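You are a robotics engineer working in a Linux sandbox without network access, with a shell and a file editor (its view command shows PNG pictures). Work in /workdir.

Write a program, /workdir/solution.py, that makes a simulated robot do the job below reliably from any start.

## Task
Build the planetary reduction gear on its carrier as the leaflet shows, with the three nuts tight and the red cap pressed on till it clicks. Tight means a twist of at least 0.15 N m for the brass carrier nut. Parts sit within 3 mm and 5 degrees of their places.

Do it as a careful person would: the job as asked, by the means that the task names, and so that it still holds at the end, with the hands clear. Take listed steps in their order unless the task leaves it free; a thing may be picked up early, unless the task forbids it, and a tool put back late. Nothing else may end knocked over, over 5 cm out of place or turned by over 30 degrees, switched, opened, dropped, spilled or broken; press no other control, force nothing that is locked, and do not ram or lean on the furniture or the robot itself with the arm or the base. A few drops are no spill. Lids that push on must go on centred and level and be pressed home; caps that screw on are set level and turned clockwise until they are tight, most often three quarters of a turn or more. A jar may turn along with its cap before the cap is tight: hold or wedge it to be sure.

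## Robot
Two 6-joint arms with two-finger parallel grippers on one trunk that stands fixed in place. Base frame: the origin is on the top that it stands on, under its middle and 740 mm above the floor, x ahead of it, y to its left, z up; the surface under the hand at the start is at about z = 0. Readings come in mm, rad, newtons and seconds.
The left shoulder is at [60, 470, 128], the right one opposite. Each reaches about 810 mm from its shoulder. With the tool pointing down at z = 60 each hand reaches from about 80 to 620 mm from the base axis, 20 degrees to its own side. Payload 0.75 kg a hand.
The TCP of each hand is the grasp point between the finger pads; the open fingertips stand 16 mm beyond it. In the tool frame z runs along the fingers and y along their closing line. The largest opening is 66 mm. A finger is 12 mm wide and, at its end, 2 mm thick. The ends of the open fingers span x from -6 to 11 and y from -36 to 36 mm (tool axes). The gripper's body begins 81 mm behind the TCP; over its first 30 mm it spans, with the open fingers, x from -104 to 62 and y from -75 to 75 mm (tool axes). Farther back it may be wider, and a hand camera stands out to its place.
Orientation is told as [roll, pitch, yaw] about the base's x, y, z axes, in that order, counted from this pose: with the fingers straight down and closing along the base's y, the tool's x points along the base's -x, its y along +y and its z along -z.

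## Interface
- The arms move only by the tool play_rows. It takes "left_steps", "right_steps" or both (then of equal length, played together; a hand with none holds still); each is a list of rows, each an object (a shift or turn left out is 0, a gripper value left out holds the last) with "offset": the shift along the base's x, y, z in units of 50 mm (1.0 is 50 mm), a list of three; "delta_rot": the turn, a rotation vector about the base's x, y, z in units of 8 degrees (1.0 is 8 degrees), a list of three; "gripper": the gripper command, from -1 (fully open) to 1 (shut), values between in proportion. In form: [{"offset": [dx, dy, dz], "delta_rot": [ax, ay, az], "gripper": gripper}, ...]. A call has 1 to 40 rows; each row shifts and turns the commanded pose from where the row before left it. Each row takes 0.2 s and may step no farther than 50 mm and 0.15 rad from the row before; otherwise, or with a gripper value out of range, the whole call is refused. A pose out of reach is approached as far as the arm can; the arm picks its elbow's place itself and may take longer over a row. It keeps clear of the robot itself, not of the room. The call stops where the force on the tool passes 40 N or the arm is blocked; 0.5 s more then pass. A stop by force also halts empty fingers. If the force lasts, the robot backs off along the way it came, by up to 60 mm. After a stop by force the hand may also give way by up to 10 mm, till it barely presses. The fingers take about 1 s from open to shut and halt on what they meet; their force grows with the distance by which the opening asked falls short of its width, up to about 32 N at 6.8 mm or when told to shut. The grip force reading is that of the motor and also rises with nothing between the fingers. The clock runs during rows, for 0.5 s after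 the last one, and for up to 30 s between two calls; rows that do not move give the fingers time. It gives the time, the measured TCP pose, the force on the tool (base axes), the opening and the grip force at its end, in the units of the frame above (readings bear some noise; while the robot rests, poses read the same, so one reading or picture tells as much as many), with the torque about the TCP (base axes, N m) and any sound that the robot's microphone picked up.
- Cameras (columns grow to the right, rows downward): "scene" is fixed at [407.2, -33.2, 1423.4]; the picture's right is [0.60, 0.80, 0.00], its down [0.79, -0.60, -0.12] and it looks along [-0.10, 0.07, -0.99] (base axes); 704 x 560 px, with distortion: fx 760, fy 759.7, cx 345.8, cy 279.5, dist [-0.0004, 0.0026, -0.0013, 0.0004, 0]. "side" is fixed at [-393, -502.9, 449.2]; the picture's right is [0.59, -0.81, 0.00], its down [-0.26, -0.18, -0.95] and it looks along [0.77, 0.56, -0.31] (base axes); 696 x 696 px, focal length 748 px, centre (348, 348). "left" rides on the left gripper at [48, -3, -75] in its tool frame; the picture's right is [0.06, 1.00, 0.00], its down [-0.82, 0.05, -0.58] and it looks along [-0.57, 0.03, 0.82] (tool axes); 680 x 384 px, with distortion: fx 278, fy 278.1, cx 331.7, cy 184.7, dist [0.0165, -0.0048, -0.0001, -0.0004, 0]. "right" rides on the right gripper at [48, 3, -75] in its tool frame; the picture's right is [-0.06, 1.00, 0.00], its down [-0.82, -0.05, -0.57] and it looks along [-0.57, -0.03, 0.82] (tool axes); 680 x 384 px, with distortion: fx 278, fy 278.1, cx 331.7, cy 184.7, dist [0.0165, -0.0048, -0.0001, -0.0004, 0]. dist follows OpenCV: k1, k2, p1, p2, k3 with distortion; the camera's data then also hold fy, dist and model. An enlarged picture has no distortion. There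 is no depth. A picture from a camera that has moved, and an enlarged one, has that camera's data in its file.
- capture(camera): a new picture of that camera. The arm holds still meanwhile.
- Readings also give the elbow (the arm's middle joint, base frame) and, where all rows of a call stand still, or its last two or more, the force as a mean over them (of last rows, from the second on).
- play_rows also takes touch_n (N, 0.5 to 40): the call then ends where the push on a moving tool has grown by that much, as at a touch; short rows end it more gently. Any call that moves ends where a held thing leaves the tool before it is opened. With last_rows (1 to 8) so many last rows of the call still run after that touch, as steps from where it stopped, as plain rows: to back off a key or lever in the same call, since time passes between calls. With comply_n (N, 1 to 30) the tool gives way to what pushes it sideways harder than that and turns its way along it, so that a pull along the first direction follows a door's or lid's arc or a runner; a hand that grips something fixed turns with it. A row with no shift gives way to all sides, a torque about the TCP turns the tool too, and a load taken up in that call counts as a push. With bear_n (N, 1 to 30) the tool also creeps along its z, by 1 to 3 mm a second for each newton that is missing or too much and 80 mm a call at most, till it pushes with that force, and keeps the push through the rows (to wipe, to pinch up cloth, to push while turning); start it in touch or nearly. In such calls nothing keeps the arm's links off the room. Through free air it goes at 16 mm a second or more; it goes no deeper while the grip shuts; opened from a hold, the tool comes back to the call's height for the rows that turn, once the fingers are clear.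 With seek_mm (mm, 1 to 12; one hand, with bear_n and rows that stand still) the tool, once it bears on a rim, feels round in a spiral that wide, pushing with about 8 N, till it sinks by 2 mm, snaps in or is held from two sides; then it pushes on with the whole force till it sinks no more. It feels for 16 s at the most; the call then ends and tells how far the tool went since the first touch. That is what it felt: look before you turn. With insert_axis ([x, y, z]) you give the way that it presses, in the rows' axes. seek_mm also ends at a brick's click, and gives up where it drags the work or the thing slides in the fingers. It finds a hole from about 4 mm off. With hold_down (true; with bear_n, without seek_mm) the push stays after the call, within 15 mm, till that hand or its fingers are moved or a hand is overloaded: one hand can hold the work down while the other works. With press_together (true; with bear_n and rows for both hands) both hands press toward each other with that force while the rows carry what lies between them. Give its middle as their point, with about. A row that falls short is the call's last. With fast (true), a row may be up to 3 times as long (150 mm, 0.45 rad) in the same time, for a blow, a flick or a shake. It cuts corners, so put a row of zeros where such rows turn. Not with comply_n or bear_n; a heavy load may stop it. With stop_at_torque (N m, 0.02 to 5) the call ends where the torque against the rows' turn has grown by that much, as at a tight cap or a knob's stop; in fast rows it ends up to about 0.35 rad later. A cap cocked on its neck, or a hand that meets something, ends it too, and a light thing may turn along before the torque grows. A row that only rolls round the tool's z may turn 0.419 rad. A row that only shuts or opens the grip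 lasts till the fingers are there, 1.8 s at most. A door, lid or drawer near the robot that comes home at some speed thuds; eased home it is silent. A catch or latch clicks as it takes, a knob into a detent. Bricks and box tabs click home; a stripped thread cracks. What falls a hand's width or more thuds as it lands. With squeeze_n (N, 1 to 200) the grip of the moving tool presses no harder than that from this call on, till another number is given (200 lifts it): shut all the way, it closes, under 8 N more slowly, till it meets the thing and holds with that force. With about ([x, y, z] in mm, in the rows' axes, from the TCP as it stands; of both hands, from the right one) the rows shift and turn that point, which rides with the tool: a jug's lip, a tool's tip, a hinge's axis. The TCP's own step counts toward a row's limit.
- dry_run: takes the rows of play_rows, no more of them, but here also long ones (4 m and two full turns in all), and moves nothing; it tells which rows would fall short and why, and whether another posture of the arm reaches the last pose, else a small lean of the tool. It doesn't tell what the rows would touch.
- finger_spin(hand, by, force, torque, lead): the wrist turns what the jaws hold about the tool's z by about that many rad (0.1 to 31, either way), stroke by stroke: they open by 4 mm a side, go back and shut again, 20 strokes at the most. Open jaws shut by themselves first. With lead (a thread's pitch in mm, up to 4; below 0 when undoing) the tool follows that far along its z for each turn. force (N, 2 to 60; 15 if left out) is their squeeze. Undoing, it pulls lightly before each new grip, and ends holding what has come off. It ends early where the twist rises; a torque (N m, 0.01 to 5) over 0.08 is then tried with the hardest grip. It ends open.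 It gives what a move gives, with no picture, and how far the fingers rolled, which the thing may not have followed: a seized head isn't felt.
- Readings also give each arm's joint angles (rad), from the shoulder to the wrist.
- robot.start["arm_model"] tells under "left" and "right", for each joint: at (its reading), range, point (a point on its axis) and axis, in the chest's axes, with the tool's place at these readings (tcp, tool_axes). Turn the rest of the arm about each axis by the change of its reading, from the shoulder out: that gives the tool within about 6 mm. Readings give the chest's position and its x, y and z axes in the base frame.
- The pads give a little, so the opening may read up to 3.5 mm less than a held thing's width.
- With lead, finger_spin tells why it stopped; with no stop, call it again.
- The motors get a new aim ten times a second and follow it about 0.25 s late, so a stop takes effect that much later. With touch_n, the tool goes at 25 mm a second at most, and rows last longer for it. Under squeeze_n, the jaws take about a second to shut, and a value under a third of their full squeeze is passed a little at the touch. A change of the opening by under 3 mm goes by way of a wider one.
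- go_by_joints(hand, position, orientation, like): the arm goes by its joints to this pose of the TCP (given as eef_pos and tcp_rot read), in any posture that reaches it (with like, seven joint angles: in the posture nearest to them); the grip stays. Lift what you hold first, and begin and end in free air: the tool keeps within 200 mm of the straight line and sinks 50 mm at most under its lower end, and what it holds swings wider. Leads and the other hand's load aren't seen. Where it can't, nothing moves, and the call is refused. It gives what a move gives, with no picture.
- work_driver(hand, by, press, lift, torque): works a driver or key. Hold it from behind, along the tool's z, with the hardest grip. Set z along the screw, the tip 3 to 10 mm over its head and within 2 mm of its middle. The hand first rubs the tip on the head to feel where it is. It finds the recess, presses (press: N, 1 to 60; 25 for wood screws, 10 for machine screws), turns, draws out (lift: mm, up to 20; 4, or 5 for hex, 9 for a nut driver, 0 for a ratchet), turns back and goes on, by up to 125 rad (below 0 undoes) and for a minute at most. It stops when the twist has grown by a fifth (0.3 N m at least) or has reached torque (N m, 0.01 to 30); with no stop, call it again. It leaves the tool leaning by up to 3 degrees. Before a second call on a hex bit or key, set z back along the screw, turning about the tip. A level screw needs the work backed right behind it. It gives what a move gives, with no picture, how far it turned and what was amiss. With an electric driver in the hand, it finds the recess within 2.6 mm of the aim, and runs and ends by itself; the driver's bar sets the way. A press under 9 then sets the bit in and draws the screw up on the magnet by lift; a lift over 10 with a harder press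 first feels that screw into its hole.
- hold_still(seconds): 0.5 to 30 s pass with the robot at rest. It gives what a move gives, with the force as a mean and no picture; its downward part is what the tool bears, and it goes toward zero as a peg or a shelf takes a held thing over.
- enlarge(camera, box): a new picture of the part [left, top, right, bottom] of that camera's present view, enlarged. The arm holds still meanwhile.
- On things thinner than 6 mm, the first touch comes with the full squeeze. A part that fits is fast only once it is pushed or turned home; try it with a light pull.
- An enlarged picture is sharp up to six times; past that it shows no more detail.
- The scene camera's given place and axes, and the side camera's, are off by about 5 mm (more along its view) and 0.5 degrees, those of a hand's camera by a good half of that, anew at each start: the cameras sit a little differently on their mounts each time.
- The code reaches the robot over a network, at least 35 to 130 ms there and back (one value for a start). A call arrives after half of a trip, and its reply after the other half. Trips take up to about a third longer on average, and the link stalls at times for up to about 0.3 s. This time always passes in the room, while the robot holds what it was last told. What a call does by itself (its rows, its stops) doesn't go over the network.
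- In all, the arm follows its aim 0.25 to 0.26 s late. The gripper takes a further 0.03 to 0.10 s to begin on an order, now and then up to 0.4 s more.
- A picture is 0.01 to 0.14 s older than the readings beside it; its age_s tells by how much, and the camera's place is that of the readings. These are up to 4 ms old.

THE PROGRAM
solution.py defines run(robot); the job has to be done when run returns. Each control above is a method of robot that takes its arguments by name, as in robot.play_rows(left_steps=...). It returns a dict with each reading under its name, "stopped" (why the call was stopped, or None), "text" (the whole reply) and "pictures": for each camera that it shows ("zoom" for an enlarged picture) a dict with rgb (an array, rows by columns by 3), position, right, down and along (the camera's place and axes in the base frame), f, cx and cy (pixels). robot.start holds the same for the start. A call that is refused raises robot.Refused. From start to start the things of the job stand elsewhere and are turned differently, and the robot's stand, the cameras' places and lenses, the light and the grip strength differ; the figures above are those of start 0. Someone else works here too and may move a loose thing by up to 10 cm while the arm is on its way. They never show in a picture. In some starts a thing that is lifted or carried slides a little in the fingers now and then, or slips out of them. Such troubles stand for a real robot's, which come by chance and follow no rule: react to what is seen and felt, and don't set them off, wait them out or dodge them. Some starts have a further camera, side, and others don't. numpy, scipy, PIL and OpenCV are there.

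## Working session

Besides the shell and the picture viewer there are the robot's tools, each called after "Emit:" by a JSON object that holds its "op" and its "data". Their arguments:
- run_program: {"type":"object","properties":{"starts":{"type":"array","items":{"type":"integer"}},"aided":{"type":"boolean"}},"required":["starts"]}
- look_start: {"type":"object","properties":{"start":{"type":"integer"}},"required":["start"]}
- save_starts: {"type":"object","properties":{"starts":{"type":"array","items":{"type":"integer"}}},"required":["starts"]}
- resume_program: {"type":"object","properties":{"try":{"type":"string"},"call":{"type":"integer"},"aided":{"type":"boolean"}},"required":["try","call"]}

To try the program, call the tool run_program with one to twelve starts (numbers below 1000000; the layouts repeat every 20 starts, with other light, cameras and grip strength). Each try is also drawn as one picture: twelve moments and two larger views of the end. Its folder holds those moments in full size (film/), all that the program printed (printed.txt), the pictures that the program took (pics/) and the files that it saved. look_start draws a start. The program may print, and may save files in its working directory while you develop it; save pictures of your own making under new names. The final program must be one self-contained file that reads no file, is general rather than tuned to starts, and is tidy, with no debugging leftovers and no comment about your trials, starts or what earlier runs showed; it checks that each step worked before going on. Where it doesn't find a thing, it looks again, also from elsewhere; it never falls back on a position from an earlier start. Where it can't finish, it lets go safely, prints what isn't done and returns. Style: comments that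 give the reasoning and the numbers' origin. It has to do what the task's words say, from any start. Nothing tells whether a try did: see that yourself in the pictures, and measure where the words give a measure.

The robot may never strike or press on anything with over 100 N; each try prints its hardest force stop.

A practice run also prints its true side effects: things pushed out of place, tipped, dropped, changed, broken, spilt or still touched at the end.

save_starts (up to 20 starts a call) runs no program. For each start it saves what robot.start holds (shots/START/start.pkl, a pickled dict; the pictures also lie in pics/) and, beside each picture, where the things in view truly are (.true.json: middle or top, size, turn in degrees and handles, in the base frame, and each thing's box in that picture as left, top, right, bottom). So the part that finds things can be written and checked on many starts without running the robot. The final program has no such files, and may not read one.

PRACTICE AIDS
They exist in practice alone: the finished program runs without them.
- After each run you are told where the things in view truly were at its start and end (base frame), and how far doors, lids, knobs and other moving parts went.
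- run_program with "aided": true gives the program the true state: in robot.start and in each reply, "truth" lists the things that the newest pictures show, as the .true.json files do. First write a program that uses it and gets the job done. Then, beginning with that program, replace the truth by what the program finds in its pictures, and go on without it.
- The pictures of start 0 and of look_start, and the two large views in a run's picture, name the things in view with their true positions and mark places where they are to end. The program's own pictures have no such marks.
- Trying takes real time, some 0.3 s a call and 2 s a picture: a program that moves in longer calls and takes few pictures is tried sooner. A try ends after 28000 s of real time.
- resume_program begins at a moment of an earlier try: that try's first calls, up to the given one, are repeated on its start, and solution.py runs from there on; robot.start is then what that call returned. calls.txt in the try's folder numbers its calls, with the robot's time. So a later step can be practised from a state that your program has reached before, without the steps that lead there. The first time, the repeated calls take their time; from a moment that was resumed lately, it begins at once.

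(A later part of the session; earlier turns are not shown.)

```bash
cd /workdir && ls && wc -l src/*.py && cat src/a_base.py src/c_parts.py
```

```text
exp
pics
runs
shots
solution.py
src
start0
tools
view
  106 src/a_base.py
  300 src/b_vision.py
  101 src/c_parts.py
  212 src/d_arm.py
   42 src/dev.py
  173 src/e_bench.py
  169 src/f_look.py
  253 src/g_find.py
 1356 total
import math

import cv2
import numpy as np
from scipy.spatial.transform import Rotation

cv2.setNumThreads(1)
X, Y, Z = np.eye(3)
DEG = np.pi / 180


class Setback(Exception):
    """A step went wrong in a way that another try may mend."""


class Trouble(Exception):
    """Something that the program can't get past."""


# --------------------------------------------------------------------------------------------
# Poses: 4 x 4 matrices, mm and rad
# --------------------------------------------------------------------------------------------

def turn(vector):
    return cv2.Rodrigues(np.asarray(vector, float))[0]


def about_z(a):
    c, s = math.cos(a), math.sin(a)
    return np.array([[c, -s, 0], [s, c, 0], [0, 0, 1]])


def about_y(a):
    c, s = math.cos(a), math.sin(a)
    return np.array([[c, 0, s], [0, 1, 0], [-s, 0, c]])


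def turn_vector(R):
    return Rotation.from_matrix(R).as_rotvec()


def pose(p=(0, 0, 0), R=None):
    T = np.eye(4)
    T[:3, 3] = p
    if R is not None:
        T[:3, :3] = R
    return T


def inv(T):
    return pose(-T[:3, :3].T @ T[:3, 3], T[:3, :3].T)


def apply(T, points):
    return np.asarray(points, float) @ T[:3, :3].T + T[:3, 3]


def nudged(T, step):
    """T shifted and turned by six numbers in its own axes."""
    return T @ pose(step[:3], turn(step[3:]))


def step_between(A, B):
    D = inv(A) @ B
    return np.r_[D[:3, 3], turn_vector(D[:3, :3])]


def carried(T):
    """Takes a small step of a frame to the step of a frame that rides on it at T."""
    back = T[:3, :3].T
    return np.block([[back, back @ np.cross(np.eye(3), T[:3, 3]).T], [np.zeros((3, 3)), back]])


def between(A, B, share):
    return nudged(A, share * step_between(A, B))


def moved(T, shift):
    """T shifted in the base's axes."""
    return pose(T[:3, 3] + shift, T[:3, :3])


def unit(v):
    return np.asarray(v, float) / max(np.linalg.norm(v), 1e-9)


def wrap(a, period=2 * np.pi):
    return (a + period / 2) % period - period / 2


def polar(radius, angle, z=0.0):
    return np.array([radius * np.cos(angle), radius * np.sin(angle), z])


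def circle(radius, z):
    return np.array([polar(radius, a, z) for a in np.linspace(0, 2 * np.pi, 12 + int(radius / 2), endpoint=False)])


def heading(v):
    return float(np.arctan2(v[1], v[0]))


def align(a, b):
    """The smallest turn that takes direction a to direction b."""
    axis = np.cross(a, b)
    return turn(unit(axis) * np.arctan2(np.linalg.norm(axis), np.dot(a, b)))


# --------------------------------------------------------------------------------------------
# The kit. Sizes are measured in close-ups. Each part has z along its axis, from its underside.
# --------------------------------------------------------------------------------------------

SIDE = (np.pi / 2, np.pi / 2)  # an edge that shows only with the outer wall
BOARD_TOP, DISC_TOP = 12.0, 41.0
ORBIT = 40.5                   # pins and studs stand on this circle: module 2.25, 20 + 16 teeth
PINS = [polar(ORBIT, k * 120 * DEG) for k in range(3)]
STUDS = [polar(ORBIT, (60 + k * 120) * DEG) for k in range(3)]


def carrier_shape():
    """z counts from the top of the disc."""
    shape = Shape().ring(65.74, 0).ring(65.74, -13.56, weight=0.3).solid(65.74, -13.56, 0)
    shape.tube(6.93, 0, 48.33, 1.13, foot=False)
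    for pin, stud in zip(PINS, STUDS):
        shape.ring(6.58, 0, pin)
        shape.rod(7.45, 0, 19.57, stud).ring(7.45, 19.57, stud).solid(7.45, 0, 19.57, stud)
        shape.rod(3.94, 19.57, 41.47, stud).ring(3.02, 42.39, stud).solid(3.94, 19.57, 41.47, stud)
    corners = [(1, 1), (-1, 1), (-1, -1), (1, -1)]
    for (a, b), (c, d) in zip(corners, corners[1:] + corners[:1]):
        shape.line((59.66 * a, 59.66 * b, -19.68), (59.66 * c, 59.66 * d, -19.68), 40)
        shape.ring(4.64, -19.68, (52.11 * a, 52.11 * b))
    return shape


def planet_shape():
    shape = Shape().teeth(16, 16, [(15.0, 1.75), (17.95, 1.0), (19.7, 0.35)])
    shape.ring(10.19, 16, slopes=(0, -0.8)).ring(9.7, 0.5, weight=0.5, slopes=(-1.57, -1.57))
    return shape.solid(17, 0, 15.5, holes=[(0, 0, 9.7)])


def sun_shape():
    shape = Shape().teeth(20, 16, [(19.5, 1.77), (22.0, 1.13), (24.25, 0.45)])
    return shape.tube(14, 16, 34.2, 1.2, bore=7.5, bore_bevel=1.2, foot=False).solid(21.5, 0, 15.5, holes=[(0, 0, 7.5)])


def annulus_shape():
    shape = Shape().teeth(52, 19, [(61.37, 2.17), (58.71, 1.19), (56.63, 0.72)])
    return shape.ring(65.56, 19).ring(65.7, 0, weight=0.3, slopes=SIDE).solid(65.5, 0, 18.7, holes=[(0, 0, 58.5)])


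def cover_shape():
    shape = Shape().ring(53.2, 9).ring(53.4, 0.4, weight=0.5, slopes=SIDE).ring(20.1, 18.2).ring(15.43, 18.2)
    for pin, stud in zip(PINS, STUDS):
        shape.ring(7.5, 9, pin, 2).ring(5.64, 9, stud, 2)
    holes = [(0, 0, 15)] + [(*at[:2], 7) for at in PINS] + [(*at[:2], 5.1) for at in STUDS]
    return shape.solid(53.2, 0.4, 9, holes=holes).solid(20.1, 9, 18, holes=holes[:1])


def nut_shape():
    shape = Shape()
    for k in range(6):
        a, b = k * 60 * DEG, (k + 1) * 60 * DEG
        wall, last = polar(1, a + 30 * DEG), polar(1, a - 30 * DEG)
        shape.line(polar(10.2, a, 20), polar(10.2, b, 20), 8, (Z, Z))
        shape.line(polar(10.95, a, 19.4), polar(10.95, b, 19.4), 8, (wall, wall), 0.5)
        shape.line(polar(10.95, a, 2), polar(10.95, a, 19.4), 10, (last, wall), 0.6)
    shape.ring(4.93, 20, slopes=(0, 0)).ring(11.4, 1.6, weight=0.6, slopes=(0, 1.57))
    shape.ring(11.0, 0, slopes=(np.pi, np.pi)).ring(5.5, 0, slopes=(np.pi, np.pi))
    return shape.solid(9.5, 2, 19.9, holes=[(0, 0, 4.3)]).solid(11, 0.1, 1.6, holes=[(0, 0, 4.3)])


def cap_shape():
    return Shape().tube(11.5, 0, 12.6, 0.7).ring(11.5, 8.7, weight=0.5, slopes=SIDE).ring(7.5, 0, slopes=(np.pi, np.pi))


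class Kind:
    """rings: its body as (inner radius, outer radius, bottom, top).
    hold: the width that the fingers take, and how high their tips are then.
    turns: how many teeth or sides it has, 0 if it is round.
    weight: in N, where it is enough to bend the arm."""

    def __init__(self, name, shape, rings, hold, turns=0, reversible=True, weight=0.0):
        self.name, self.shape, self.rings = name, shape, rings
        self.width, self.hold_height = hold
        self.turns, self.reversible, self.weight = turns, reversible, weight
        self.radius, self.height = max(ring[1] for ring in rings), max(ring[3] for ring in rings)
        self.middle = self.height / 2 * Z
        self.points = np.vstack([circle(outer, z) for _, outer, z0, z1 in rings for z in (z0, z1)])


CARRIER = carrier_shape()
PIN = Kind('pin', Shape().tube(6, 0, 36, 1.5), [(0, 6, 0, 36)], (12, 23))
WASHER = Kind('washer', Shape().tube(13.5, 0, 3, 0.8, bore=6.55, bore_bevel=0.8), [(6.5, 13.5, 0, 3)], (27, -1.2))
THRUST = Kind('thrust ring', Shape().tube(17.5, 0, 3, 0.8, bore=7.55, bore_bevel=0.8), [(7.5, 17.5, 0, 3)], (35, -1.2))
CAGE = Kind('cage', Shape().tube(9.17, 0, 16.1, 0.6, bore=6.5, bore_bevel=0.6), [(6.5, 9.2, 0, 16.1)], (18.4, 7))
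SUN = Kind('sun', sun_shape(), [(7.5, 24.5, 0, 16), (7.5, 14, 16, 34.2)], (28, 21), 20, False, 1.7)
PLANET = Kind('planet', planet_shape(), [(9.7, 20, 0, 16)], (39.6, 7), 16, True, 0.9)
ANNULUS = Kind('annulus', annulus_shape(), [(56.5, 65.7, 0, 19)], (9.2, 6), 52, True, 4.3)
COVER = Kind('cover', cover_shape(), [(15, 53.5, 0, 9), (15, 20.5, 9, 18.2)], (41, 11.5), 3, False, 5.5)
NUT = Kind('nut', nut_shape(), [(4, 11.2, 0, 20)], (21, 9), 6, False)
CAP = Kind('cap', cap_shape(), [(0, 11.5, 0, 12.6)], (23, 4), 0, False)
# Wooden pieces of the board: empty sockets, and pegs that lift the flat parts by 9 mm
SOCKET = Kind('socket', Shape().ring(12, 10).ring(6.7, 10).ring(12, 0, weight=0.5, slopes=SIDE).solid(12, 0, 10, holes=[(0, 0, 6.7)]),
              [(6.7, 12, 0, 10)], (24, 5))
PEG = Kind('peg', Shape().ring(9.5, 9).ring(9.5, 0, weight=0.5, slopes=SIDE).solid(9.5, 0, 9), [(0, 9.5, 0, 9)], (19, 5))
KIT = {ANNULUS: 1, COVER: 1, SUN: 1, PLANET: 3, THRUST: 1, WASHER: 3, NUT: 3, CAP: 1, CAGE: 3, PIN: 3, SOCKET: 3}
PEGGED = (WASHER, THRUST, COVER)
```

```bash
cd /workdir && cat src/d_arm.py
```

```text
# --------------------------------------------------------------------------------------------
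# An arm: its true pose from its readings, and moves that allow for its soft, sticky joints
# --------------------------------------------------------------------------------------------

DOWN = np.diag([-1.0, 1.0, -1.0])  # the tool's axes at roll = pitch = yaw = 0
TIP = np.array([3.4, 0.0, 16.0])   # the middle between the fingertips, in the tool's axes
WIDEST = 66.0
STIFFNESS = np.array([60, 200, 170, 20, 35, 10])  # N m per rad, from the joints' give under load


class Arm:
    """Joints are counted as: heading, upper arm from upright, elbow bend, roll, pitch, spin."""

    def __init__(self, robot, side):
        self.robot, self.side = robot, side
        start = robot.start
        model = start['arm_model'][side]
        shoulder, elbow, wrist = np.array(model['point'])[[1, 3, 5]]
        self.shoulder = shoulder + start['chest position']
        self.lengths = np.linalg.norm([elbow - shoulder, wrist - elbow, model['tcp'] - wrist], axis=1)
        crook = math.acos(unit(elbow - shoulder)[2]) - model['at'][1]  # the upper arm isn't straight
        self.limits = np.array(model['range'])[[0, 1, 3, 4, 5, 6]] + np.outer([0, crook, -crook, 0, 0, 0], [1, 1])
        self.take_in(start)
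        self.drawn_mount = inv(self.frames(self.q)[0]) @ camera_pose(start['pictures'][side])
        self.errors = np.zeros(15)  # six joint zeros, the give of three joints, the camera's seat
        # Command less reading, per joint (mrad): friction, friction under load, sag, a constant.
        # These are typical values; the arm learns its own as it moves. The first six numbers of
        # the doubt are for the commanded pose itself, which the robot doesn't tell.
        self.lag = np.array([[4.7, 1, 5, 2.5, 1.5, 5.5], [0, 12, 1.5, 0, 1, 0], [0, -16, -12, -8, -4, 0], [0] * 6]) / 1000
        self.doubt = np.diag(np.r_[np.zeros(6), np.repeat([1.5, 2.5, 7, 2], 6) / 1000] ** 2)
        self.load = 0.0  # the weight in the hand (N)
        self.lose_aim()
        self.opening = self.width

    def frames(self, q):
        """The tool's pose, and each joint's axis and a point on it."""
        waist = about_z(q[0])
        upper = waist @ about_y(q[1])
        fore = upper @ about_y(q[2])
        rolled = fore @ about_z(q[3])
        tool = rolled @ about_y(q[4]) @ about_z(q[5])
        elbow = self.shoulder + self.lengths[0] * upper[:, 2]
        wrist = elbow + self.lengths[1] * fore[:, 2]
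        return (pose(wrist + self.lengths[2] * tool[:, 2], tool),
                np.array([Z, waist[:, 1], waist[:, 1], fore[:, 2], rolled[:, 1], tool[:, 2]]),
                np.array([self.shoulder, self.shoulder, elbow, wrist, wrist, wrist]))

    def angles(self, T):
        """The joints, elbow up, that put the tool at T or stretch toward it."""
        a, b, c = self.lengths
        x, y, z = T[:3, 3] - c * T[:3, 2] - self.shoulder
        out = math.hypot(x, y)
        bend = math.acos(min(1.0, max(-1.0, (out * out + z * z - a * a - b * b) / (2 * a * b))))
        upper = math.atan2(out, z) - math.atan2(b * math.sin(bend), a + b * math.cos(bend))
        W = (about_z(math.atan2(y, x)) @ about_y(upper + bend)).T @ T[:3, :3]
        return np.array([math.atan2(y, x), upper, bend, math.atan2(W[1, 2], W[0, 2]),
                         math.acos(min(1.0, max(-1.0, W[2, 2]))), math.atan2(W[2, 1], -W[2, 0])])

    def weights(self, q):
        """The arm's own weight on each joint, as a share of about the most that it gets."""
        fore = math.sin(q[1] + q[2])
        hand = fore * math.cos(q[4]) + math.cos(q[1] + q[2]) * math.sin(q[4]) * math.cos(q[3])
        return np.array([0, 0.55 * math.sin(q[1]) + 0.55 * fore + 0.15 * hand, fore + 0.3 * hand,
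                         -fore * math.sin(q[4]) * math.sin(q[3]),
                         math.cos(q[1] + q[2]) * math.sin(q[4]) + fore * math.cos(q[4]) * math.cos(q[3]), 0])

    def true_angles(self, q):
        give = np.zeros(6)
        give[[1, 2, 4]] = self.errors[6:9]
        return q + self.errors[:6] + give * self.weights(q)

    def tool(self, q=None):
        """Where the tool truly is."""
        return self.frames(self.true_angles(self.q if q is None else q))[0]

    def solve(self, T):
        """The readings at which the tool is truly at T."""
        true = q = self.angles(T)
        for _ in range(3):
            q = q + true - self.true_angles(q)
        return q

    def slack(self, q):
        """How far (rad) q keeps from the joints' ends, from a straight elbow or wrist, and from
        poking the elbow out to the side, where a wall may be."""
        outward = np.sign(self.shoulder[1]) * math.sin(q[0]) * math.sin(q[1])
        return min((q - self.limits[:, 0]).min(), (self.limits[:, 1] - q).min(), q[2] - 0.35, q[4] - 0.2,
                   2.0 - abs(q[3]), 2 * (0.25 - outward))

    def strain(self, T):
        """A cost that grows as the arm nears the end of its reach, where it is soft and inexact."""
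        slack = self.slack(self.solve(T))
        return np.inf if slack < 0.02 else 1.5 * math.exp(-slack / 0.2)

    @property
    def mount(self):
        return nudged(self.drawn_mount, self.errors[9:])

    def take_in(self, reply):
        self.reply = reply
        R = Rotation.from_euler('xyz', reply[self.side + '_tcp_rot']).as_matrix() @ DOWN
        self.q = self.angles(pose(reply[self.side + '_eef_pos'], R))
        self.width = reply[self.side + '_grip_width']
        self.force = np.array(reply.get(self.side + '_mean force', reply[self.side + '_contact_force']))

    def rates(self, q):
        """How the tool moves, in its own axes, with each joint."""
        T, axes, points = self.frames(q)
        return np.vstack([(np.cross(axes, T[:3, 3] - points) @ T[:3, :3]).T, (axes @ T[:3, :3]).T])

    def causes(self, q, lean):
        weights = self.weights(q)
        return np.array([lean, lean * np.abs(weights), weights, np.ones(6)])

    def command(self, q, lean):
        aim = q + (self.lag * self.causes(q, lean)).sum(0)
        if self.load:
            T, axes, points = self.frames(q)
            aim += self.load * np.cross(axes, T[:3, 3] - points)[:, 2] / 1000 / STIFFNESS
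        return aim

    def learn(self, slid):
        """A Kalman step from the joints that slid to rest in free air."""
        T = self.frames(self.aim)[0]
        joints = np.linalg.inv(self.rates(self.aim))
        joints[:, :3] = joints[:, :3] @ T[:3, :3].T
        H = np.hstack([-joints] + [np.diag(row) for row in self.causes(self.q, self.lean)])[slid]
        # The motors' aim wanders by some mrad in the tool's turn, far less in its place.
        noise = (joints * np.repeat([0.3, 0.0035], 3) ** 2) @ joints.T + 0.0012 ** 2 * np.eye(6)
        self.unsure(0.15, 0.0005)
        gain = self.doubt @ H.T @ np.linalg.inv(H @ self.doubt @ H.T + noise[np.ix_(slid, slid)])
        change = gain @ (self.aim - self.command(self.q, self.lean))[slid]
        self.doubt -= gain @ H @ self.doubt
        self.lag += change[6:].reshape(4, 6)
        self.aim = self.angles(pose(T[:3, 3] + change[:3], T[:3, :3] @ turn(change[3:6])))

    def unsure(self, shift, angle):
        self.doubt[:6, :6] += np.diag(np.repeat([shift, angle], 3) ** 2)

    def lose_aim(self):
        """The robot has set its command by itself, to about where the arm is."""
        self.lean = np.zeros(6)
        self.aim = self.command(self.q, self.lean)
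        self.unsure(8, 0.02)

    def send(self, aims, opening=None, **options):
        """Plays joint commands as rows; tells why the robot stopped, if it did."""
        rows, ends = [], []
        last = self.frames(self.aim)[0]
        for aim in aims:
            T = self.frames(aim)[0]
            shift, spin = T[:3, 3] - last[:3, 3], turn_vector(T[:3, :3] @ last[:3, :3].T)
            parts = int(max(np.linalg.norm(shift) / 49, np.linalg.norm(spin) / 0.148)) + 1
            rows += [{'offset': list(shift / parts / 50), 'delta_rot': list(spin / parts / (8 * DEG))}] * parts
            ends += [aim] * parts
            last = T
        if opening is not None:
            self.opening = opening
            rows[0] = dict(rows[0], gripper=float(np.clip(1 - 2 * opening / WIDEST, -1, 1)))
        for first in range(0, len(rows), 40):
            self.take_in(self.robot.play_rows(**{self.side + '_steps': rows[first:first + 40]}, **options))
            if self.reply['stopped']:
                self.lose_aim()
                return self.reply['stopped']
        self.aim = ends[-1]
        return None

    def leg(self, start, end, straight, speed):
        """Joint readings, one a row, that ease from start to end; speed is in mm a row."""
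        A, B = self.tool(start), self.tool(end)
        step = step_between(A, B)
        turned = max(np.linalg.norm(step[3:]), np.abs(end - start).max())
        rows = max(np.linalg.norm(step[:3]) / speed, turned / min(0.135, speed / 200))
        pace = np.minimum(np.arange(1, int(rows) + 4), 3.0)
        pace = np.minimum(pace, pace[::-1] - 0.5)
        shares = np.cumsum(pace) / pace.sum()
        if straight:
            return [self.solve(nudged(A, share * step)) for share in shares[:-1]] + [end]
        return [start + share * (end - start) for share in shares]

    def follow(self, path, free=True, **options):
        """Leads each joint by its friction in the way that it has to go."""
        aims, last, run = [], self.q, np.zeros(6)
        for q in path:
            step = q - last
            lean = np.where(np.abs(step) > 1e-5, np.sign(step), self.lean)
            run = np.where(lean == self.lean, run, 0) + np.abs(step)
            self.lean, last = lean, q
            aims.append(self.command(q, lean))
        stopped = self.send(aims + aims[-1:], **options)
        if free and not stopped:
            self.learn(run > 0.01)
        return stopped

    def move(self, T, speed=30.0, straight=True, **options):
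        return self.follow(self.leg(self.q, self.solve(T), straight, speed), **options)

    def grip(self, opening, **options):
        self.send([self.aim], opening, **options)

    def roll(self, angle, step=0.4, **options):
        """Turns the last joint alone, by step a row."""
        count = max(int(np.ceil(abs(angle) / step)), 1)
        row = {'delta_rot': list(self.frames(self.aim)[0][:3, 2] * angle / count / (8 * DEG))}
        self.take_in(self.robot.play_rows(**{self.side + '_steps': [row] * count + [{}]}, **options))
        self.aim[5] += angle
        self.lean[5] = np.sign(angle)
        if self.reply['stopped']:
            self.lose_aim()
        return self.reply['stopped']
```

```bash
cd /workdir && cat src/e_bench.py
```

```text
# --------------------------------------------------------------------------------------------
# Room to move: the hand is a cloud of points, everything else is made of rings and boxes
# --------------------------------------------------------------------------------------------

def lattice(xs, ys, zs):
    return np.array([(x, y, z) for x in xs for y in ys for z in zs], float)


def finger_points(opening, heights):
    """Points round both fingers at these heights over their tips. They taper to 10 x 1.5 mm."""
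    one = np.vstack([lattice(np.linspace(-1.7 - 0.352 * s, 8.4 + 0.189 * s, 3 if s < 20 else 4),
                             opening / 2 + np.array([0.096 * s, 1.5 + 0.479 * min(s, 55)]), [16 - s]) for s in heights])
    return np.array([one, one * (1, -1, 1)])


# The fingers' rail, the camera, the bracket opposite it and the wrist, each with some mm to spare
BODY = np.vstack([lattice((-34, 0, 30), np.linspace(-82, 82, 9), (-66,)),
                  lattice((40, 54, 68), (-18, 0, 18), (-66, -95)),
                  lattice((-64,), (-36, -12, 12, 36), (-98,)), lattice((-88, -110), (-36, -12, 12, 36), (-104,)),
                  lattice((-126,), (-36, 0, 36), (-135,)), lattice((-45, 45), (-45, 0, 45), (-140, -200))])


def hand_points(opening):
    return np.vstack([*finger_points(opening, (0, 3, 7, 12, 18, 25, 33, 43, 55, 68)), BODY])


class Ring:
    def __init__(self, T, inner, outer, z0, z1):
        self.back, self.size = inv(T), (inner, outer, z0, z1)
        self.middle, self.span = apply(T, (0, 0, (z0 + z1) / 2)), math.hypot(outer, (z1 - z0) / 2)

    def distance(self, points):
        P, (inner, outer, z0, z1) = apply(self.back, points), self.size
        r = np.hypot(P[..., 0], P[..., 1])
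        side = np.maximum(r - outer, inner - r) if inner else r - outer
        end = np.maximum(P[..., 2] - z1, z0 - P[..., 2])
        return np.where((side > 0) & (end > 0), np.hypot(side, end), np.maximum(side, end))


class Box:
    def __init__(self, T, low, high):
        self.back, self.low, self.high = inv(T), np.array(low, float), np.array(high, float)
        self.middle, self.span = apply(T, (self.low + self.high) / 2), np.linalg.norm(self.high - self.low) / 2

    def distance(self, points):
        P = apply(self.back, points)
        return np.maximum(P - self.high, self.low - P).max(-1)


def gaps(solids, points):
    """How near each cloud of points comes to each solid: [solid, cloud]."""
    flat = points.reshape(-1, 3)
    low, high = flat.min(0) - 30, flat.max(0) + 30
    near = [s for s in solids if (s.middle + s.span > low).all() and (s.middle - s.span < high).all()]
    return np.array([s.distance(points).min(-1) for s in near] + [np.full(points.shape[:-2], 30.0)])


class Part:
    def __init__(self, kind, T):
        self.kind, self.T = kind, T
        self.seated = False

    @property
    def middle(self):
        return apply(self.T, self.kind.middle)

    def solids(self):
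        return [Ring(self.T, *size) for size in self.kind.rings]


class Bench:
    """What stands where. The carrier is fixed to the kit's board, so its pose places the rest."""
    BOARD = np.array([(-85.0, -369.5), (213.0, 369.0)])  # opposite corners in the carrier's axes

    def __init__(self, arms):
        self.arms, self.carrier, self.parts, self.fixtures = arms, None, [], []

    @property
    def ground(self):
        """The carrier's axes, down on the table."""
        return self.carrier @ pose(-DISC_TOP * Z)

    def past_edge(self, point):
        """How far (mm) a point lies outside the board."""
        p = apply(inv(self.ground), point)[:2]
        return np.r_[self.BOARD[0] - p, p - self.BOARD[1]].max()

    def over_carrier(self, point, margin=0):
        return np.linalg.norm((point - self.carrier[:3, 3])[:2]) < 66 + margin

    def within(self, point):
        """Whether a part could lie here: round the board, but not behind the leaflet."""
        x, y, _ = apply(inv(self.ground), point)
        return self.past_edge(point) < 250 and not (x > 255 and abs(y) < 215)

    def levels(self, point, margin):
        """The heights of the surfaces within this margin of a point."""
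        outside = self.past_edge(point)
        board = outside < margin and not self.over_carrier(point, -margin)
        return [0.0] * int(outside > -margin) + [BOARD_TOP] * int(board) + [DISC_TOP] * int(self.over_carrier(point, margin))

    def enter(self, kind, T):
        (self.fixtures if kind is SOCKET else self.parts).append(Part(kind, T))

    def missing(self):
        return [kind for kind, count in KIT.items() if sum(p.kind is kind for p in self.parts + self.fixtures) < count]

    def furniture(self):
        """The table, the board and the carrier; the leaflet, which leans back by 30 degrees; the wall."""
        ground, disc = self.ground, self.carrier
        found = [Box(np.eye(4), (-500, -1500, -50), (1500, 1500, 0)),
                 Box(ground, (*self.BOARD[0], 0), (*self.BOARD[1], BOARD_TOP)),
                 Box(ground, (-60, -60, 0), (60, 60, 21.5)), Box(ground, (-69, -42, 0), (69, 42, 19)),
                 Box(ground, (-42, -69, 0), (42, 69, 19)), Ring(disc, 0, 65.8, -20, 0), Ring(disc, 0, 7, 0, 48.4),
                 Box(ground @ pose(247 * X, about_y(30 * DEG)), (0, -225, 0), (100, 225, 305)),
                 Box(ground, (420, -1500, 0), (1000, 1500, 1000))]
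        for stud in STUDS:
            found += [Ring(disc @ pose(stud), 0, 7.5, 0, 19.6), Ring(disc @ pose(stud), 0, 4, 0, 42.4)]
        return found

    def solids(self, arm=None, without=None):
        """All that is in the way, but for one part; given an arm, also the other arm's hand."""
        found = [Ring(np.eye(4), 0, 55, 0, 130), Ring(np.eye(4), 0, 25, 0, 500)]  # the pole between the arms
        for other in self.arms:
            base = pose(other.shoulder * (1, 1, 0))
            found += [Ring(base, 0, 106, 0, 8), Ring(base, 0, 65, 0, 330)]
            if arm not in (None, other):
                found.append(Ring(other.tool(), 0, 130, -300, 20))
        for part in self.parts + self.fixtures:
            if part is not without:
                found += part.solids()
        return found + (self.furniture() if self.carrier is not None else [])

    def route(self, arm, goal, held=None, hold=None):
        """Joint readings that rise, cross as low as is safe, and come down to the goal."""
        points = hand_points(arm.width if held else max(arm.opening, arm.width))
        if held:
            points = np.vstack([points, apply(hold, held.kind.points)])
        solids, last = self.solids(arm, held), arm.solve(goal)
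        for height in (58, 78, 100, 125, 160, 210):  # no loose part stands higher than 48 mm
            ends = []
            for T, q in ((arm.tool(), arm.q), (goal, last)):
                rise = height - apply(T, points)[:, 2].min()
                if rise > 1:
                    T = moved(T, rise * Z)
                    for _ in range(30):  # the arm reaches less far higher up
                        if arm.solve(T)[2] < 0.38:
                            T = moved(T, 4 * unit((arm.shoulder - T[:3, 3]) * (1, 1, 0)))
                    q = arm.solve(T)
                ends.append(q)
            across = [apply(arm.tool(ends[0] + share * (ends[1] - ends[0])), points) for share in np.linspace(0, 1, 25)]
            across = np.array(across)
            if gaps(solids, across).min() > 8 and across[..., 2].min() > 53:
                break
        legs = ((arm.q, ends[0], True, 22), (ends[0], ends[1], False, 32 if held else 46), (ends[1], last, True, 20))
        return [q for leg in legs if np.abs(leg[0] - leg[1]).max() > 1e-4 for q in arm.leg(*leg)] or [last]

    def travel(self, arm, goal, held=None, hold=None, **options):
        return arm.follow(self.route(arm, goal, held, hold), **options)

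    def park(self, arm):
        side = np.sign(arm.shoulder[1])
        goal = pose((320, 410 * side, 230), about_z(-0.25 * side) @ DOWN)
        if np.linalg.norm(arm.tool()[:3, 3] - goal[:3, 3]) > 40:
            self.travel(arm, goal, opening=WIDEST)

    def take_turn(self, arm):
        """Only one arm at a time works over the board."""
        for other in self.arms:
            if other is not arm:
                self.park(other)
```

```bash
cd /workdir && cat src/b_vision.py
```

```text
# --------------------------------------------------------------------------------------------
# Seeing: edge models of known things are fitted to the sharp edges of a picture. Bare metal
# mirrors whatever is round it, so its outline is trusted and its shade is not.
# --------------------------------------------------------------------------------------------

class Shape:
    """The edges that a thing shows, and the upright cylinders with which it hides others."""

    def __init__(self):
        self.points, self.along, self.length = np.zeros((0, 3)), np.zeros((0, 3)), np.zeros(0)
        self.faces = np.zeros((0, 2, 3))  # an edge shows only if one of its two faces does
        self.rods, self.solids = [], []

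    def _add(self, points, along, length, faces=None):
        self.points = np.vstack([self.points, points])
        self.along = np.vstack([self.along, along])
        self.length = np.r_[self.length, np.full(len(points), length)]
        self.faces = np.vstack([self.faces, np.zeros((len(points), 2, 3)) if faces is None else faces])
        return self

    def ring(self, r, z, at=(0, 0), weight=1.0, slopes=None):
        """slopes: how far the normals of its two faces lean outward from straight up."""
        n = 32 if r < 8 else 48 if r < 25 else 128
        a = (np.arange(n) + 0.5) * 2 * np.pi / n
        out = np.c_[np.cos(a), np.sin(a), np.zeros(n)]
        faces = None if slopes is None else np.stack([out * np.sin(s) + Z * np.cos(s) for s in slopes], 1)
        return self._add(r * out + (at[0], at[1], z), np.cross(Z, out), weight * 2 * np.pi * r / n, faces)

    def tube(self, r, z0, z1, bevel, at=(0, 0), bore=0.0, bore_bevel=0.0, foot=True):
        """A turned body with bevelled edges; r may be 0 for a bore alone."""
        for radius, cut, way in ((r, bevel, 1), (bore, bore_bevel, -1)):
            if radius:
                lean = way * np.pi / 4
                self.ring(radius - way * cut, z1, at, slopes=(0, lean))
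                self.ring(radius, z1 - cut, at, slopes=(lean, 2 * lean))
                if foot:
                    self.ring(radius, z0 + cut, at, slopes=(2 * lean, 3 * lean))
                    self.ring(radius - way * cut, z0, at, slopes=(3 * lean, 4 * lean))
        if r:
            self.rod(r, z0 + bevel * foot, z1 - bevel, at)
            self.solid(r, z0 + bevel * foot, z1 - bevel, at, [(at[0], at[1], bore)] if bore else [])
        return self

    def line(self, a, b, n=6, faces=None, weight=1.0):
        a, b = np.array(a, float), np.array(b, float)
        return self._add(a + np.outer((np.arange(n) + 0.5) / n, b - a), np.tile(unit(b - a), (n, 1)),
                         weight * np.linalg.norm(b - a) / n, None if faces is None else np.tile(faces, (n, 1, 1)))

    def block(self, corners, z0, z1, n=6, weight=1.0):
        """A prism on corners that run anticlockwise."""
        corners = [np.array([x, y, 0.0]) for x, y, *_ in corners]
        walls = [unit(np.cross(b - a, Z)) for a, b in zip(corners, corners[1:] + corners[:1])]
        for k, (a, b) in enumerate(zip(corners, corners[1:] + corners[:1])):
            self.line(a + z1 * Z, b + z1 * Z, n, (walls[k], Z), weight)
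            self.line(a + z0 * Z, b + z0 * Z, n, (walls[k], walls[k]), weight / 2)
            self.line(a + z0 * Z, a + z1 * Z, 8, (walls[k - 1], walls[k]), weight / 2)
        return self

    def teeth(self, count, z, flank, face=1):
        """A gear's face; flank lists (radius, half thickness) from a tooth's root to its tip."""
        side = [(r, math.asin(half / r)) for r, half in flank]
        tooth = [(r, -a) for r, a in side] + side[::-1]
        corners = [polar(r, a + 2 * np.pi * k / count, z) for k in range(count) for r, a in tooth]
        for a, b in zip(corners, corners[1:] + corners[:1]):
            self.line(a, b, 1, (face * Z, face * Z))
        return self

    def rod(self, r, z0, z1, at=(0, 0)):
        """The two sides of a cylinder's outline, which depend on where it is seen from."""
        self.rods.append((at[0], at[1], r, z0, z1))
        return self

    def solid(self, r, z0, z1, at=(0, 0), holes=()):
        self.solids.append((at[0], at[1], r, z0, z1, holes))
        return self

    def hides(self, points, eye):
        """Which points are hidden from the eye (both in this shape's axes)."""
        ray = eye - points
        rise = np.where(np.abs(ray[:, 2]) < 1e-6, 1e-6, ray[:, 2])
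        flat = np.maximum((ray[:, :2] ** 2).sum(1), 1e-9)
        hidden = np.zeros(len(points), bool)
        skin = 0.06  # an edge must not be hidden by the face that it lies on
        for x, y, r, z0, z1, holes in self.solids:
            ta, tb = (z0 + skin - points[:, 2]) / rise, (z1 - skin - points[:, 2]) / rise
            t0, t1 = np.maximum(np.minimum(ta, tb), 0), np.minimum(np.maximum(ta, tb), 1)
            off = points[:, :2] - (x, y)
            t = np.clip(-(off * ray[:, :2]).sum(1) / flat, t0, np.maximum(t0, t1))
            hit = (t1 > t0) & (((off + t[:, None] * ray[:, :2]) ** 2).sum(1) < (r - skin) ** 2)
            for hx, hy, hr in holes:
                off = points[:, :2] - (hx, hy)
                ends = [((off + s[:, None] * ray[:, :2]) ** 2).sum(1) for s in (t0, t1)]
                hit &= np.maximum(*ends) > (hr + skin) ** 2
            hidden |= hit
        return hidden

    def edges(self, eye):
        """Points, directions and lengths of the edges seen from the eye."""
        facing = (np.einsum('ifk,ik->if', self.faces, eye - self.points) >= 0).any(1)
        points, along, length = [self.points[facing]], [self.along[facing]], [self.length[facing]]
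        for x, y, r, z0, z1 in self.rods:
            off = eye[:2] - (x, y)
            if np.hypot(*off) > r:
                n = 6 if z1 - z0 < 8 else 16
                z = z0 + (np.arange(n) + 0.5) * (z1 - z0) / n
                for side in (-1, 1):
                    foot = polar(r, heading(off) + side * np.arccos(r / np.hypot(*off))) + (x, y, 0)
                    points.append(foot + np.outer(z, Z))
                    along.append(np.tile(Z, (n, 1)))
                    length.append(np.full(n, (z1 - z0) / n))
        points, along, length = np.vstack(points), np.vstack(along), np.concatenate(length)
        seen = ~self.hides(points, eye)
        return points[seen], along[seen], length[seen]


def camera_pose(picture):
    axes = np.array([picture['right'], picture['down'], picture['along']], float).T
    return pose(picture['position'], Rotation.from_matrix(axes).as_matrix())


class View:
    """A picture without distortion, with the strength and direction of its edges."""
    BINS = 8

    def __init__(self, picture, T=None):
        self.rgb, self.T = picture['rgb'], T  # T: where the camera truly is
        self.f, self.centre = float(picture['f']), np.array([picture['cx'], picture['cy']], float)
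        if 'dist' in picture:
            K = np.array([[self.f, 0, self.centre[0]], [0, picture['fy'], self.centre[1]], [0, 0, 1]])
            pinhole = np.array([[self.f, 0, self.centre[0]], [0, self.f, self.centre[1]], [0, 0, 1]])
            maps = cv2.initUndistortRectifyMap(K, np.asarray(picture['dist'], float), None, pinhole,
                                               self.rgb.shape[1::-1], cv2.CV_32FC1)
            self.rgb = cv2.remap(self.rgb, *maps, cv2.INTER_LINEAR, borderMode=cv2.BORDER_REPLICATE)
        self.size = np.array(self.rgb.shape[1::-1])
        self.blind = np.zeros(self.rgb.shape[:2], np.uint8)  # where the fingers are
        self.hiders = []                                     # (shape, pose in the camera's axes)
        # The root evens out the grain between dark and bright places.
        smooth = cv2.GaussianBlur(np.sqrt(self.rgb.astype(np.float32) + 8), (0, 0), 0.8)
        gx, gy = (cv2.Scharr(smooth, cv2.CV_32F, *d, scale=1 / 32) for d in ((1, 0), (0, 1)))
        self.tensor = np.dstack([(gx * gx).sum(2), (gx * gy).sum(2), (gy * gy).sum(2)])
        self.floor = 14 * float(np.median((self.tensor[::4, ::4, 0] + self.tensor[::4, ::4, 2]))) + 0.004
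        self._maps = {}

    def project(self, points):
        return self.centre + self.f * points[..., :2] / np.maximum(points[..., 2:], 1e-3)

    def pixel(self, points):
        """Where points of the base frame are in the picture."""
        return self.project(apply(inv(self.T), points))

    def place(self, pixel, height):
        """The point at this height that a pixel shows."""
        ray = self.T[:3, :3] @ np.r_[(pixel - self.centre) / self.f, 1.0]
        return self.T[:3, 3] + ray * (height - self.T[2, 3]) / ray[2]

    def scale(self, point):
        """Pixels to the mm at a point of the base frame."""
        return self.f / max(apply(inv(self.T), point)[2], 20)

    def silhouette(self, points, margin=0):
        """The pixels within the hull of these points (camera's axes)."""
        hull = cv2.convexHull(np.clip(self.project(points), -1e5, 1e5).astype(np.int32))
        mask = cv2.fillConvexPoly(np.zeros_like(self.blind), hull, 1)
        return cv2.polylines(mask, [hull], True, 1, 2 * margin + 1) > 0

    def ignore(self, mask):
        self.blind[mask] = 1
        for maps in self._maps.values():
            maps[:, mask] = 0

    def ignore_line(self, ends, margin):
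        """Keeps a known straight edge (base frame) out of the slides, but not the edges that cross it."""
        P = apply(inv(self.T), np.linspace(*ends, 30))
        P = P[P[:, 2] > 40]
        if len(P) > 1:
            a, b = self.project(P[[0, -1]])
            k = round((heading(b - a) + np.pi / 2) * self.BINS / np.pi)
            band = self.silhouette(P, margin)
            for near in (k - 1, k, k + 1):
                self.direction_maps(2)[near % self.BINS][band] = 0

    def outline(self, shape, T, whole=False):
        """The edges of shape at T (camera's axes) that this picture should show, and their share of all."""
        points, along, length = shape.edges(inv(T)[:3, 3])
        P, D = apply(T, points), along @ T[:3, :3].T
        uv = self.project(P)
        keep = (P[:, 2] > 20) & (uv > 3).all(1) & (uv < self.size - 4).all(1)
        if not whole:
            keep[keep] = self.blind[uv[keep, 1].astype(int), uv[keep, 0].astype(int)] == 0
        for other, where in self.hiders:
            if keep.any():
                back = inv(where)
                keep[keep] = ~other.hides(apply(back, P[keep]), back[:3, 3])
        share = length[keep].sum() / max(length.sum(), 1e-9)
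        points, P, D, uv, length = points[keep], P[keep], D[keep], uv[keep], length[keep]
        tangent = self.f * (D[:, :2] - P[:, :2] * D[:, 2:] / P[:, 2:]) / P[:, 2:]
        scale = np.maximum(np.linalg.norm(tangent, axis=1), 1e-6)
        normal = np.c_[-tangent[:, 1], tangent[:, 0]] / scale[:, None]
        return points, P, uv, normal, length * scale, share

    def crossings(self, uv, normal, reach):
        """Along each normal: where edges of that direction cross it, and how clear each is."""
        s = np.arange(-np.ceil(reach) - 1, np.ceil(reach) + 1.1, 1.0, dtype=np.float32)
        at = (uv[:, None, :] + s[None, :, None] * normal[:, None, :]).astype(np.float32)
        t = cv2.remap(self.tensor, at[..., 0], at[..., 1], cv2.INTER_LINEAR)
        nx, ny = normal[:, :1], normal[:, 1:]
        power = np.maximum(t[..., 0] * nx * nx + 2 * t[..., 1] * nx * ny + t[..., 2] * ny * ny, 0)
        g = np.sqrt(power)
        before, mid, after = g[:, :-2], g[:, 1:-1], g[:, 2:]
        peak = (mid >= before) & (mid > after)
        shift = 0.5 * (before - after) / np.minimum(before - 2 * mid + after, -1e-9)
        square = (power / (t[..., 0] + t[..., 2] + 1e-9))[:, 1:-1] ** 4
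        clear = np.where(peak, square * mid ** 2 / (mid ** 2 + self.floor), 0)
        return s[1:-1] + np.where(peak, shift, 0), clear

    def direction_maps(self, slack):
        """Per direction: how clear an edge of that direction lies within slack pixels."""
        if slack not in self._maps:
            a, b, c = cv2.split(self.tensor)
            power = a + c
            g = np.sqrt(power)
            sharp = np.clip(3 * (g - cv2.blur(g, (7, 7))) / (g + 1e-6), 0, 1)  # not soft shadows
            clear = sharp * power / (power + self.floor)
            cos2, sin2 = (a - c) / (power + 1e-9), 2 * b / (power + 1e-9)
            kernel = np.ones((2 * slack + 1,) * 2, np.uint8)
            maps = []
            for k in range(self.BINS):
                angle = 2 * np.pi * k / self.BINS
                fits = np.clip((cos2 * np.float32(np.cos(angle)) + sin2 * np.float32(np.sin(angle)) - 0.6) / 0.3, 0, 1)
                maps.append(cv2.blur(cv2.dilate(clear * fits, kernel), (3, 3)))
            self._maps[slack] = np.array(maps) * (self.blind == 0)
            self._maps[slack][:, [0, -1]] = self._maps[slack][:, :, [0, -1]] = 0
        return self._maps[slack]

    def slide(self, shape, T, reach, slack=2, most=120):
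        """Slides the outline over the picture: the best score and the shift (pixels) that gave it."""
        _, _, uv, normal, length, share = self.outline(shape, T, whole=True)
        if share < 0.15:
            return 0.0, np.zeros(2)
        marks = np.searchsorted(np.cumsum(length), (np.arange(most) + 0.5) * length.sum() / most)
        uv, normal = uv[marks], normal[marks]
        k = np.round(np.arctan2(normal[:, 1], normal[:, 0]) * self.BINS / np.pi).astype(int) % self.BINS
        steps = np.arange(-(reach // slack), reach // slack + 1).astype(int) * slack
        u = np.clip(np.round(uv[:, :1]).astype(int) + steps, 0, self.size[0] - 1)
        v = np.clip(np.round(uv[:, 1:]).astype(int) + steps, 0, self.size[1] - 1)
        score = self.direction_maps(slack)[k[:, None, None], v[:, :, None], u[:, None, :]].mean(0)
        row, column = np.unravel_index(score.argmax(), score.shape)
        return float(score[row, column]), steps[[column, row]]

    def fit(self, shape, T, doubt, reach=8.0, expected=None):
        """Moves T till the outline lies on the picture's edges.

        doubt is the covariance of T's step from expected. The pull of each edge fades with its
        distance, over a range that narrows from reach to a pixel.
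        """
        expected = T if expected is None else expected
        belief = np.linalg.inv(doubt)
        ranges = [reach]
        while ranges[-1] > 1.0:
            ranges.append(max(ranges[-1] / 2, 1.0))
        for width in ranges + [1.0]:
            points, P, uv, normal, length, share = self.outline(shape, T)
            if len(uv) < 8:
                return Fit(expected, doubt)
            offsets, clear = self.crossings(uv, normal, 2.5 * width)
            push = self.f * np.c_[normal, -(normal * P[:, :2]).sum(1) / P[:, 2]] / P[:, 2:] @ T[:3, :3]
            J = np.c_[push, np.cross(points, push)]
            count = length / 12  # errors along an edge are alike over about 12 pixels
            strayed, step = step_between(expected, T), np.zeros(6)
            for _ in range(4):
                pull = clear * np.exp(-0.5 * ((offsets - (J @ step)[:, None]) / width) ** 2)
                total = pull.sum(1)
                target = (pull * offsets).sum(1) / (total + 1e-9)
                weight = count * total / (total + 0.25) / max(0.7, 0.5 * width) ** 2
                information = J.T @ (weight[:, None] * J) + belief
                step = np.linalg.solve(information, J.T @ (weight * target) - belief @ strayed)
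            T = nudged(T, step)
        match = (clear * np.exp(-0.5 * ((offsets - (J @ step)[:, None]) / 1.2) ** 2)).max(1)
        # Straight clutter can match one or two sides of an outline, but not all of them.
        outward = normal * np.sign(((uv - (uv.min(0) + uv.max(0)) / 2) * normal).sum(1))[:, None]
        sides = np.maximum(outward @ polar(1, np.arange(8) * np.pi / 4, np.zeros(8))[:2], 0) ** 4 * length[:, None]
        weakest = (match @ sides / (sides.sum(0) + 0.005 * length.sum())).min()
        return Fit(T, np.linalg.inv(information), match @ length / length.sum(), weakest, length.sum(), share)


class Fit:
    """A fitted pose and its covariance. share: how much of the outline is in sight; length: that in
    pixels; score: how much of it lies on edges; weakest: the same for its worst side."""

    def __init__(self, T, covariance, score=0.0, weakest=0.0, length=0.0, share=0.0):
        self.T, self.covariance, self.score, self.weakest = T, covariance, score, weakest
        self.length, self.share = length, share


def spread(shifts, turns, T=np.eye(4)):
    """The covariance of a thing at T in a frame that is this unsure (mm and rad, by its axes)."""
    C = carried(T)
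    return C @ np.diag(np.r_[np.broadcast_to(shifts, 3), np.broadcast_to(turns, 3)] ** 2) @ C.T
```

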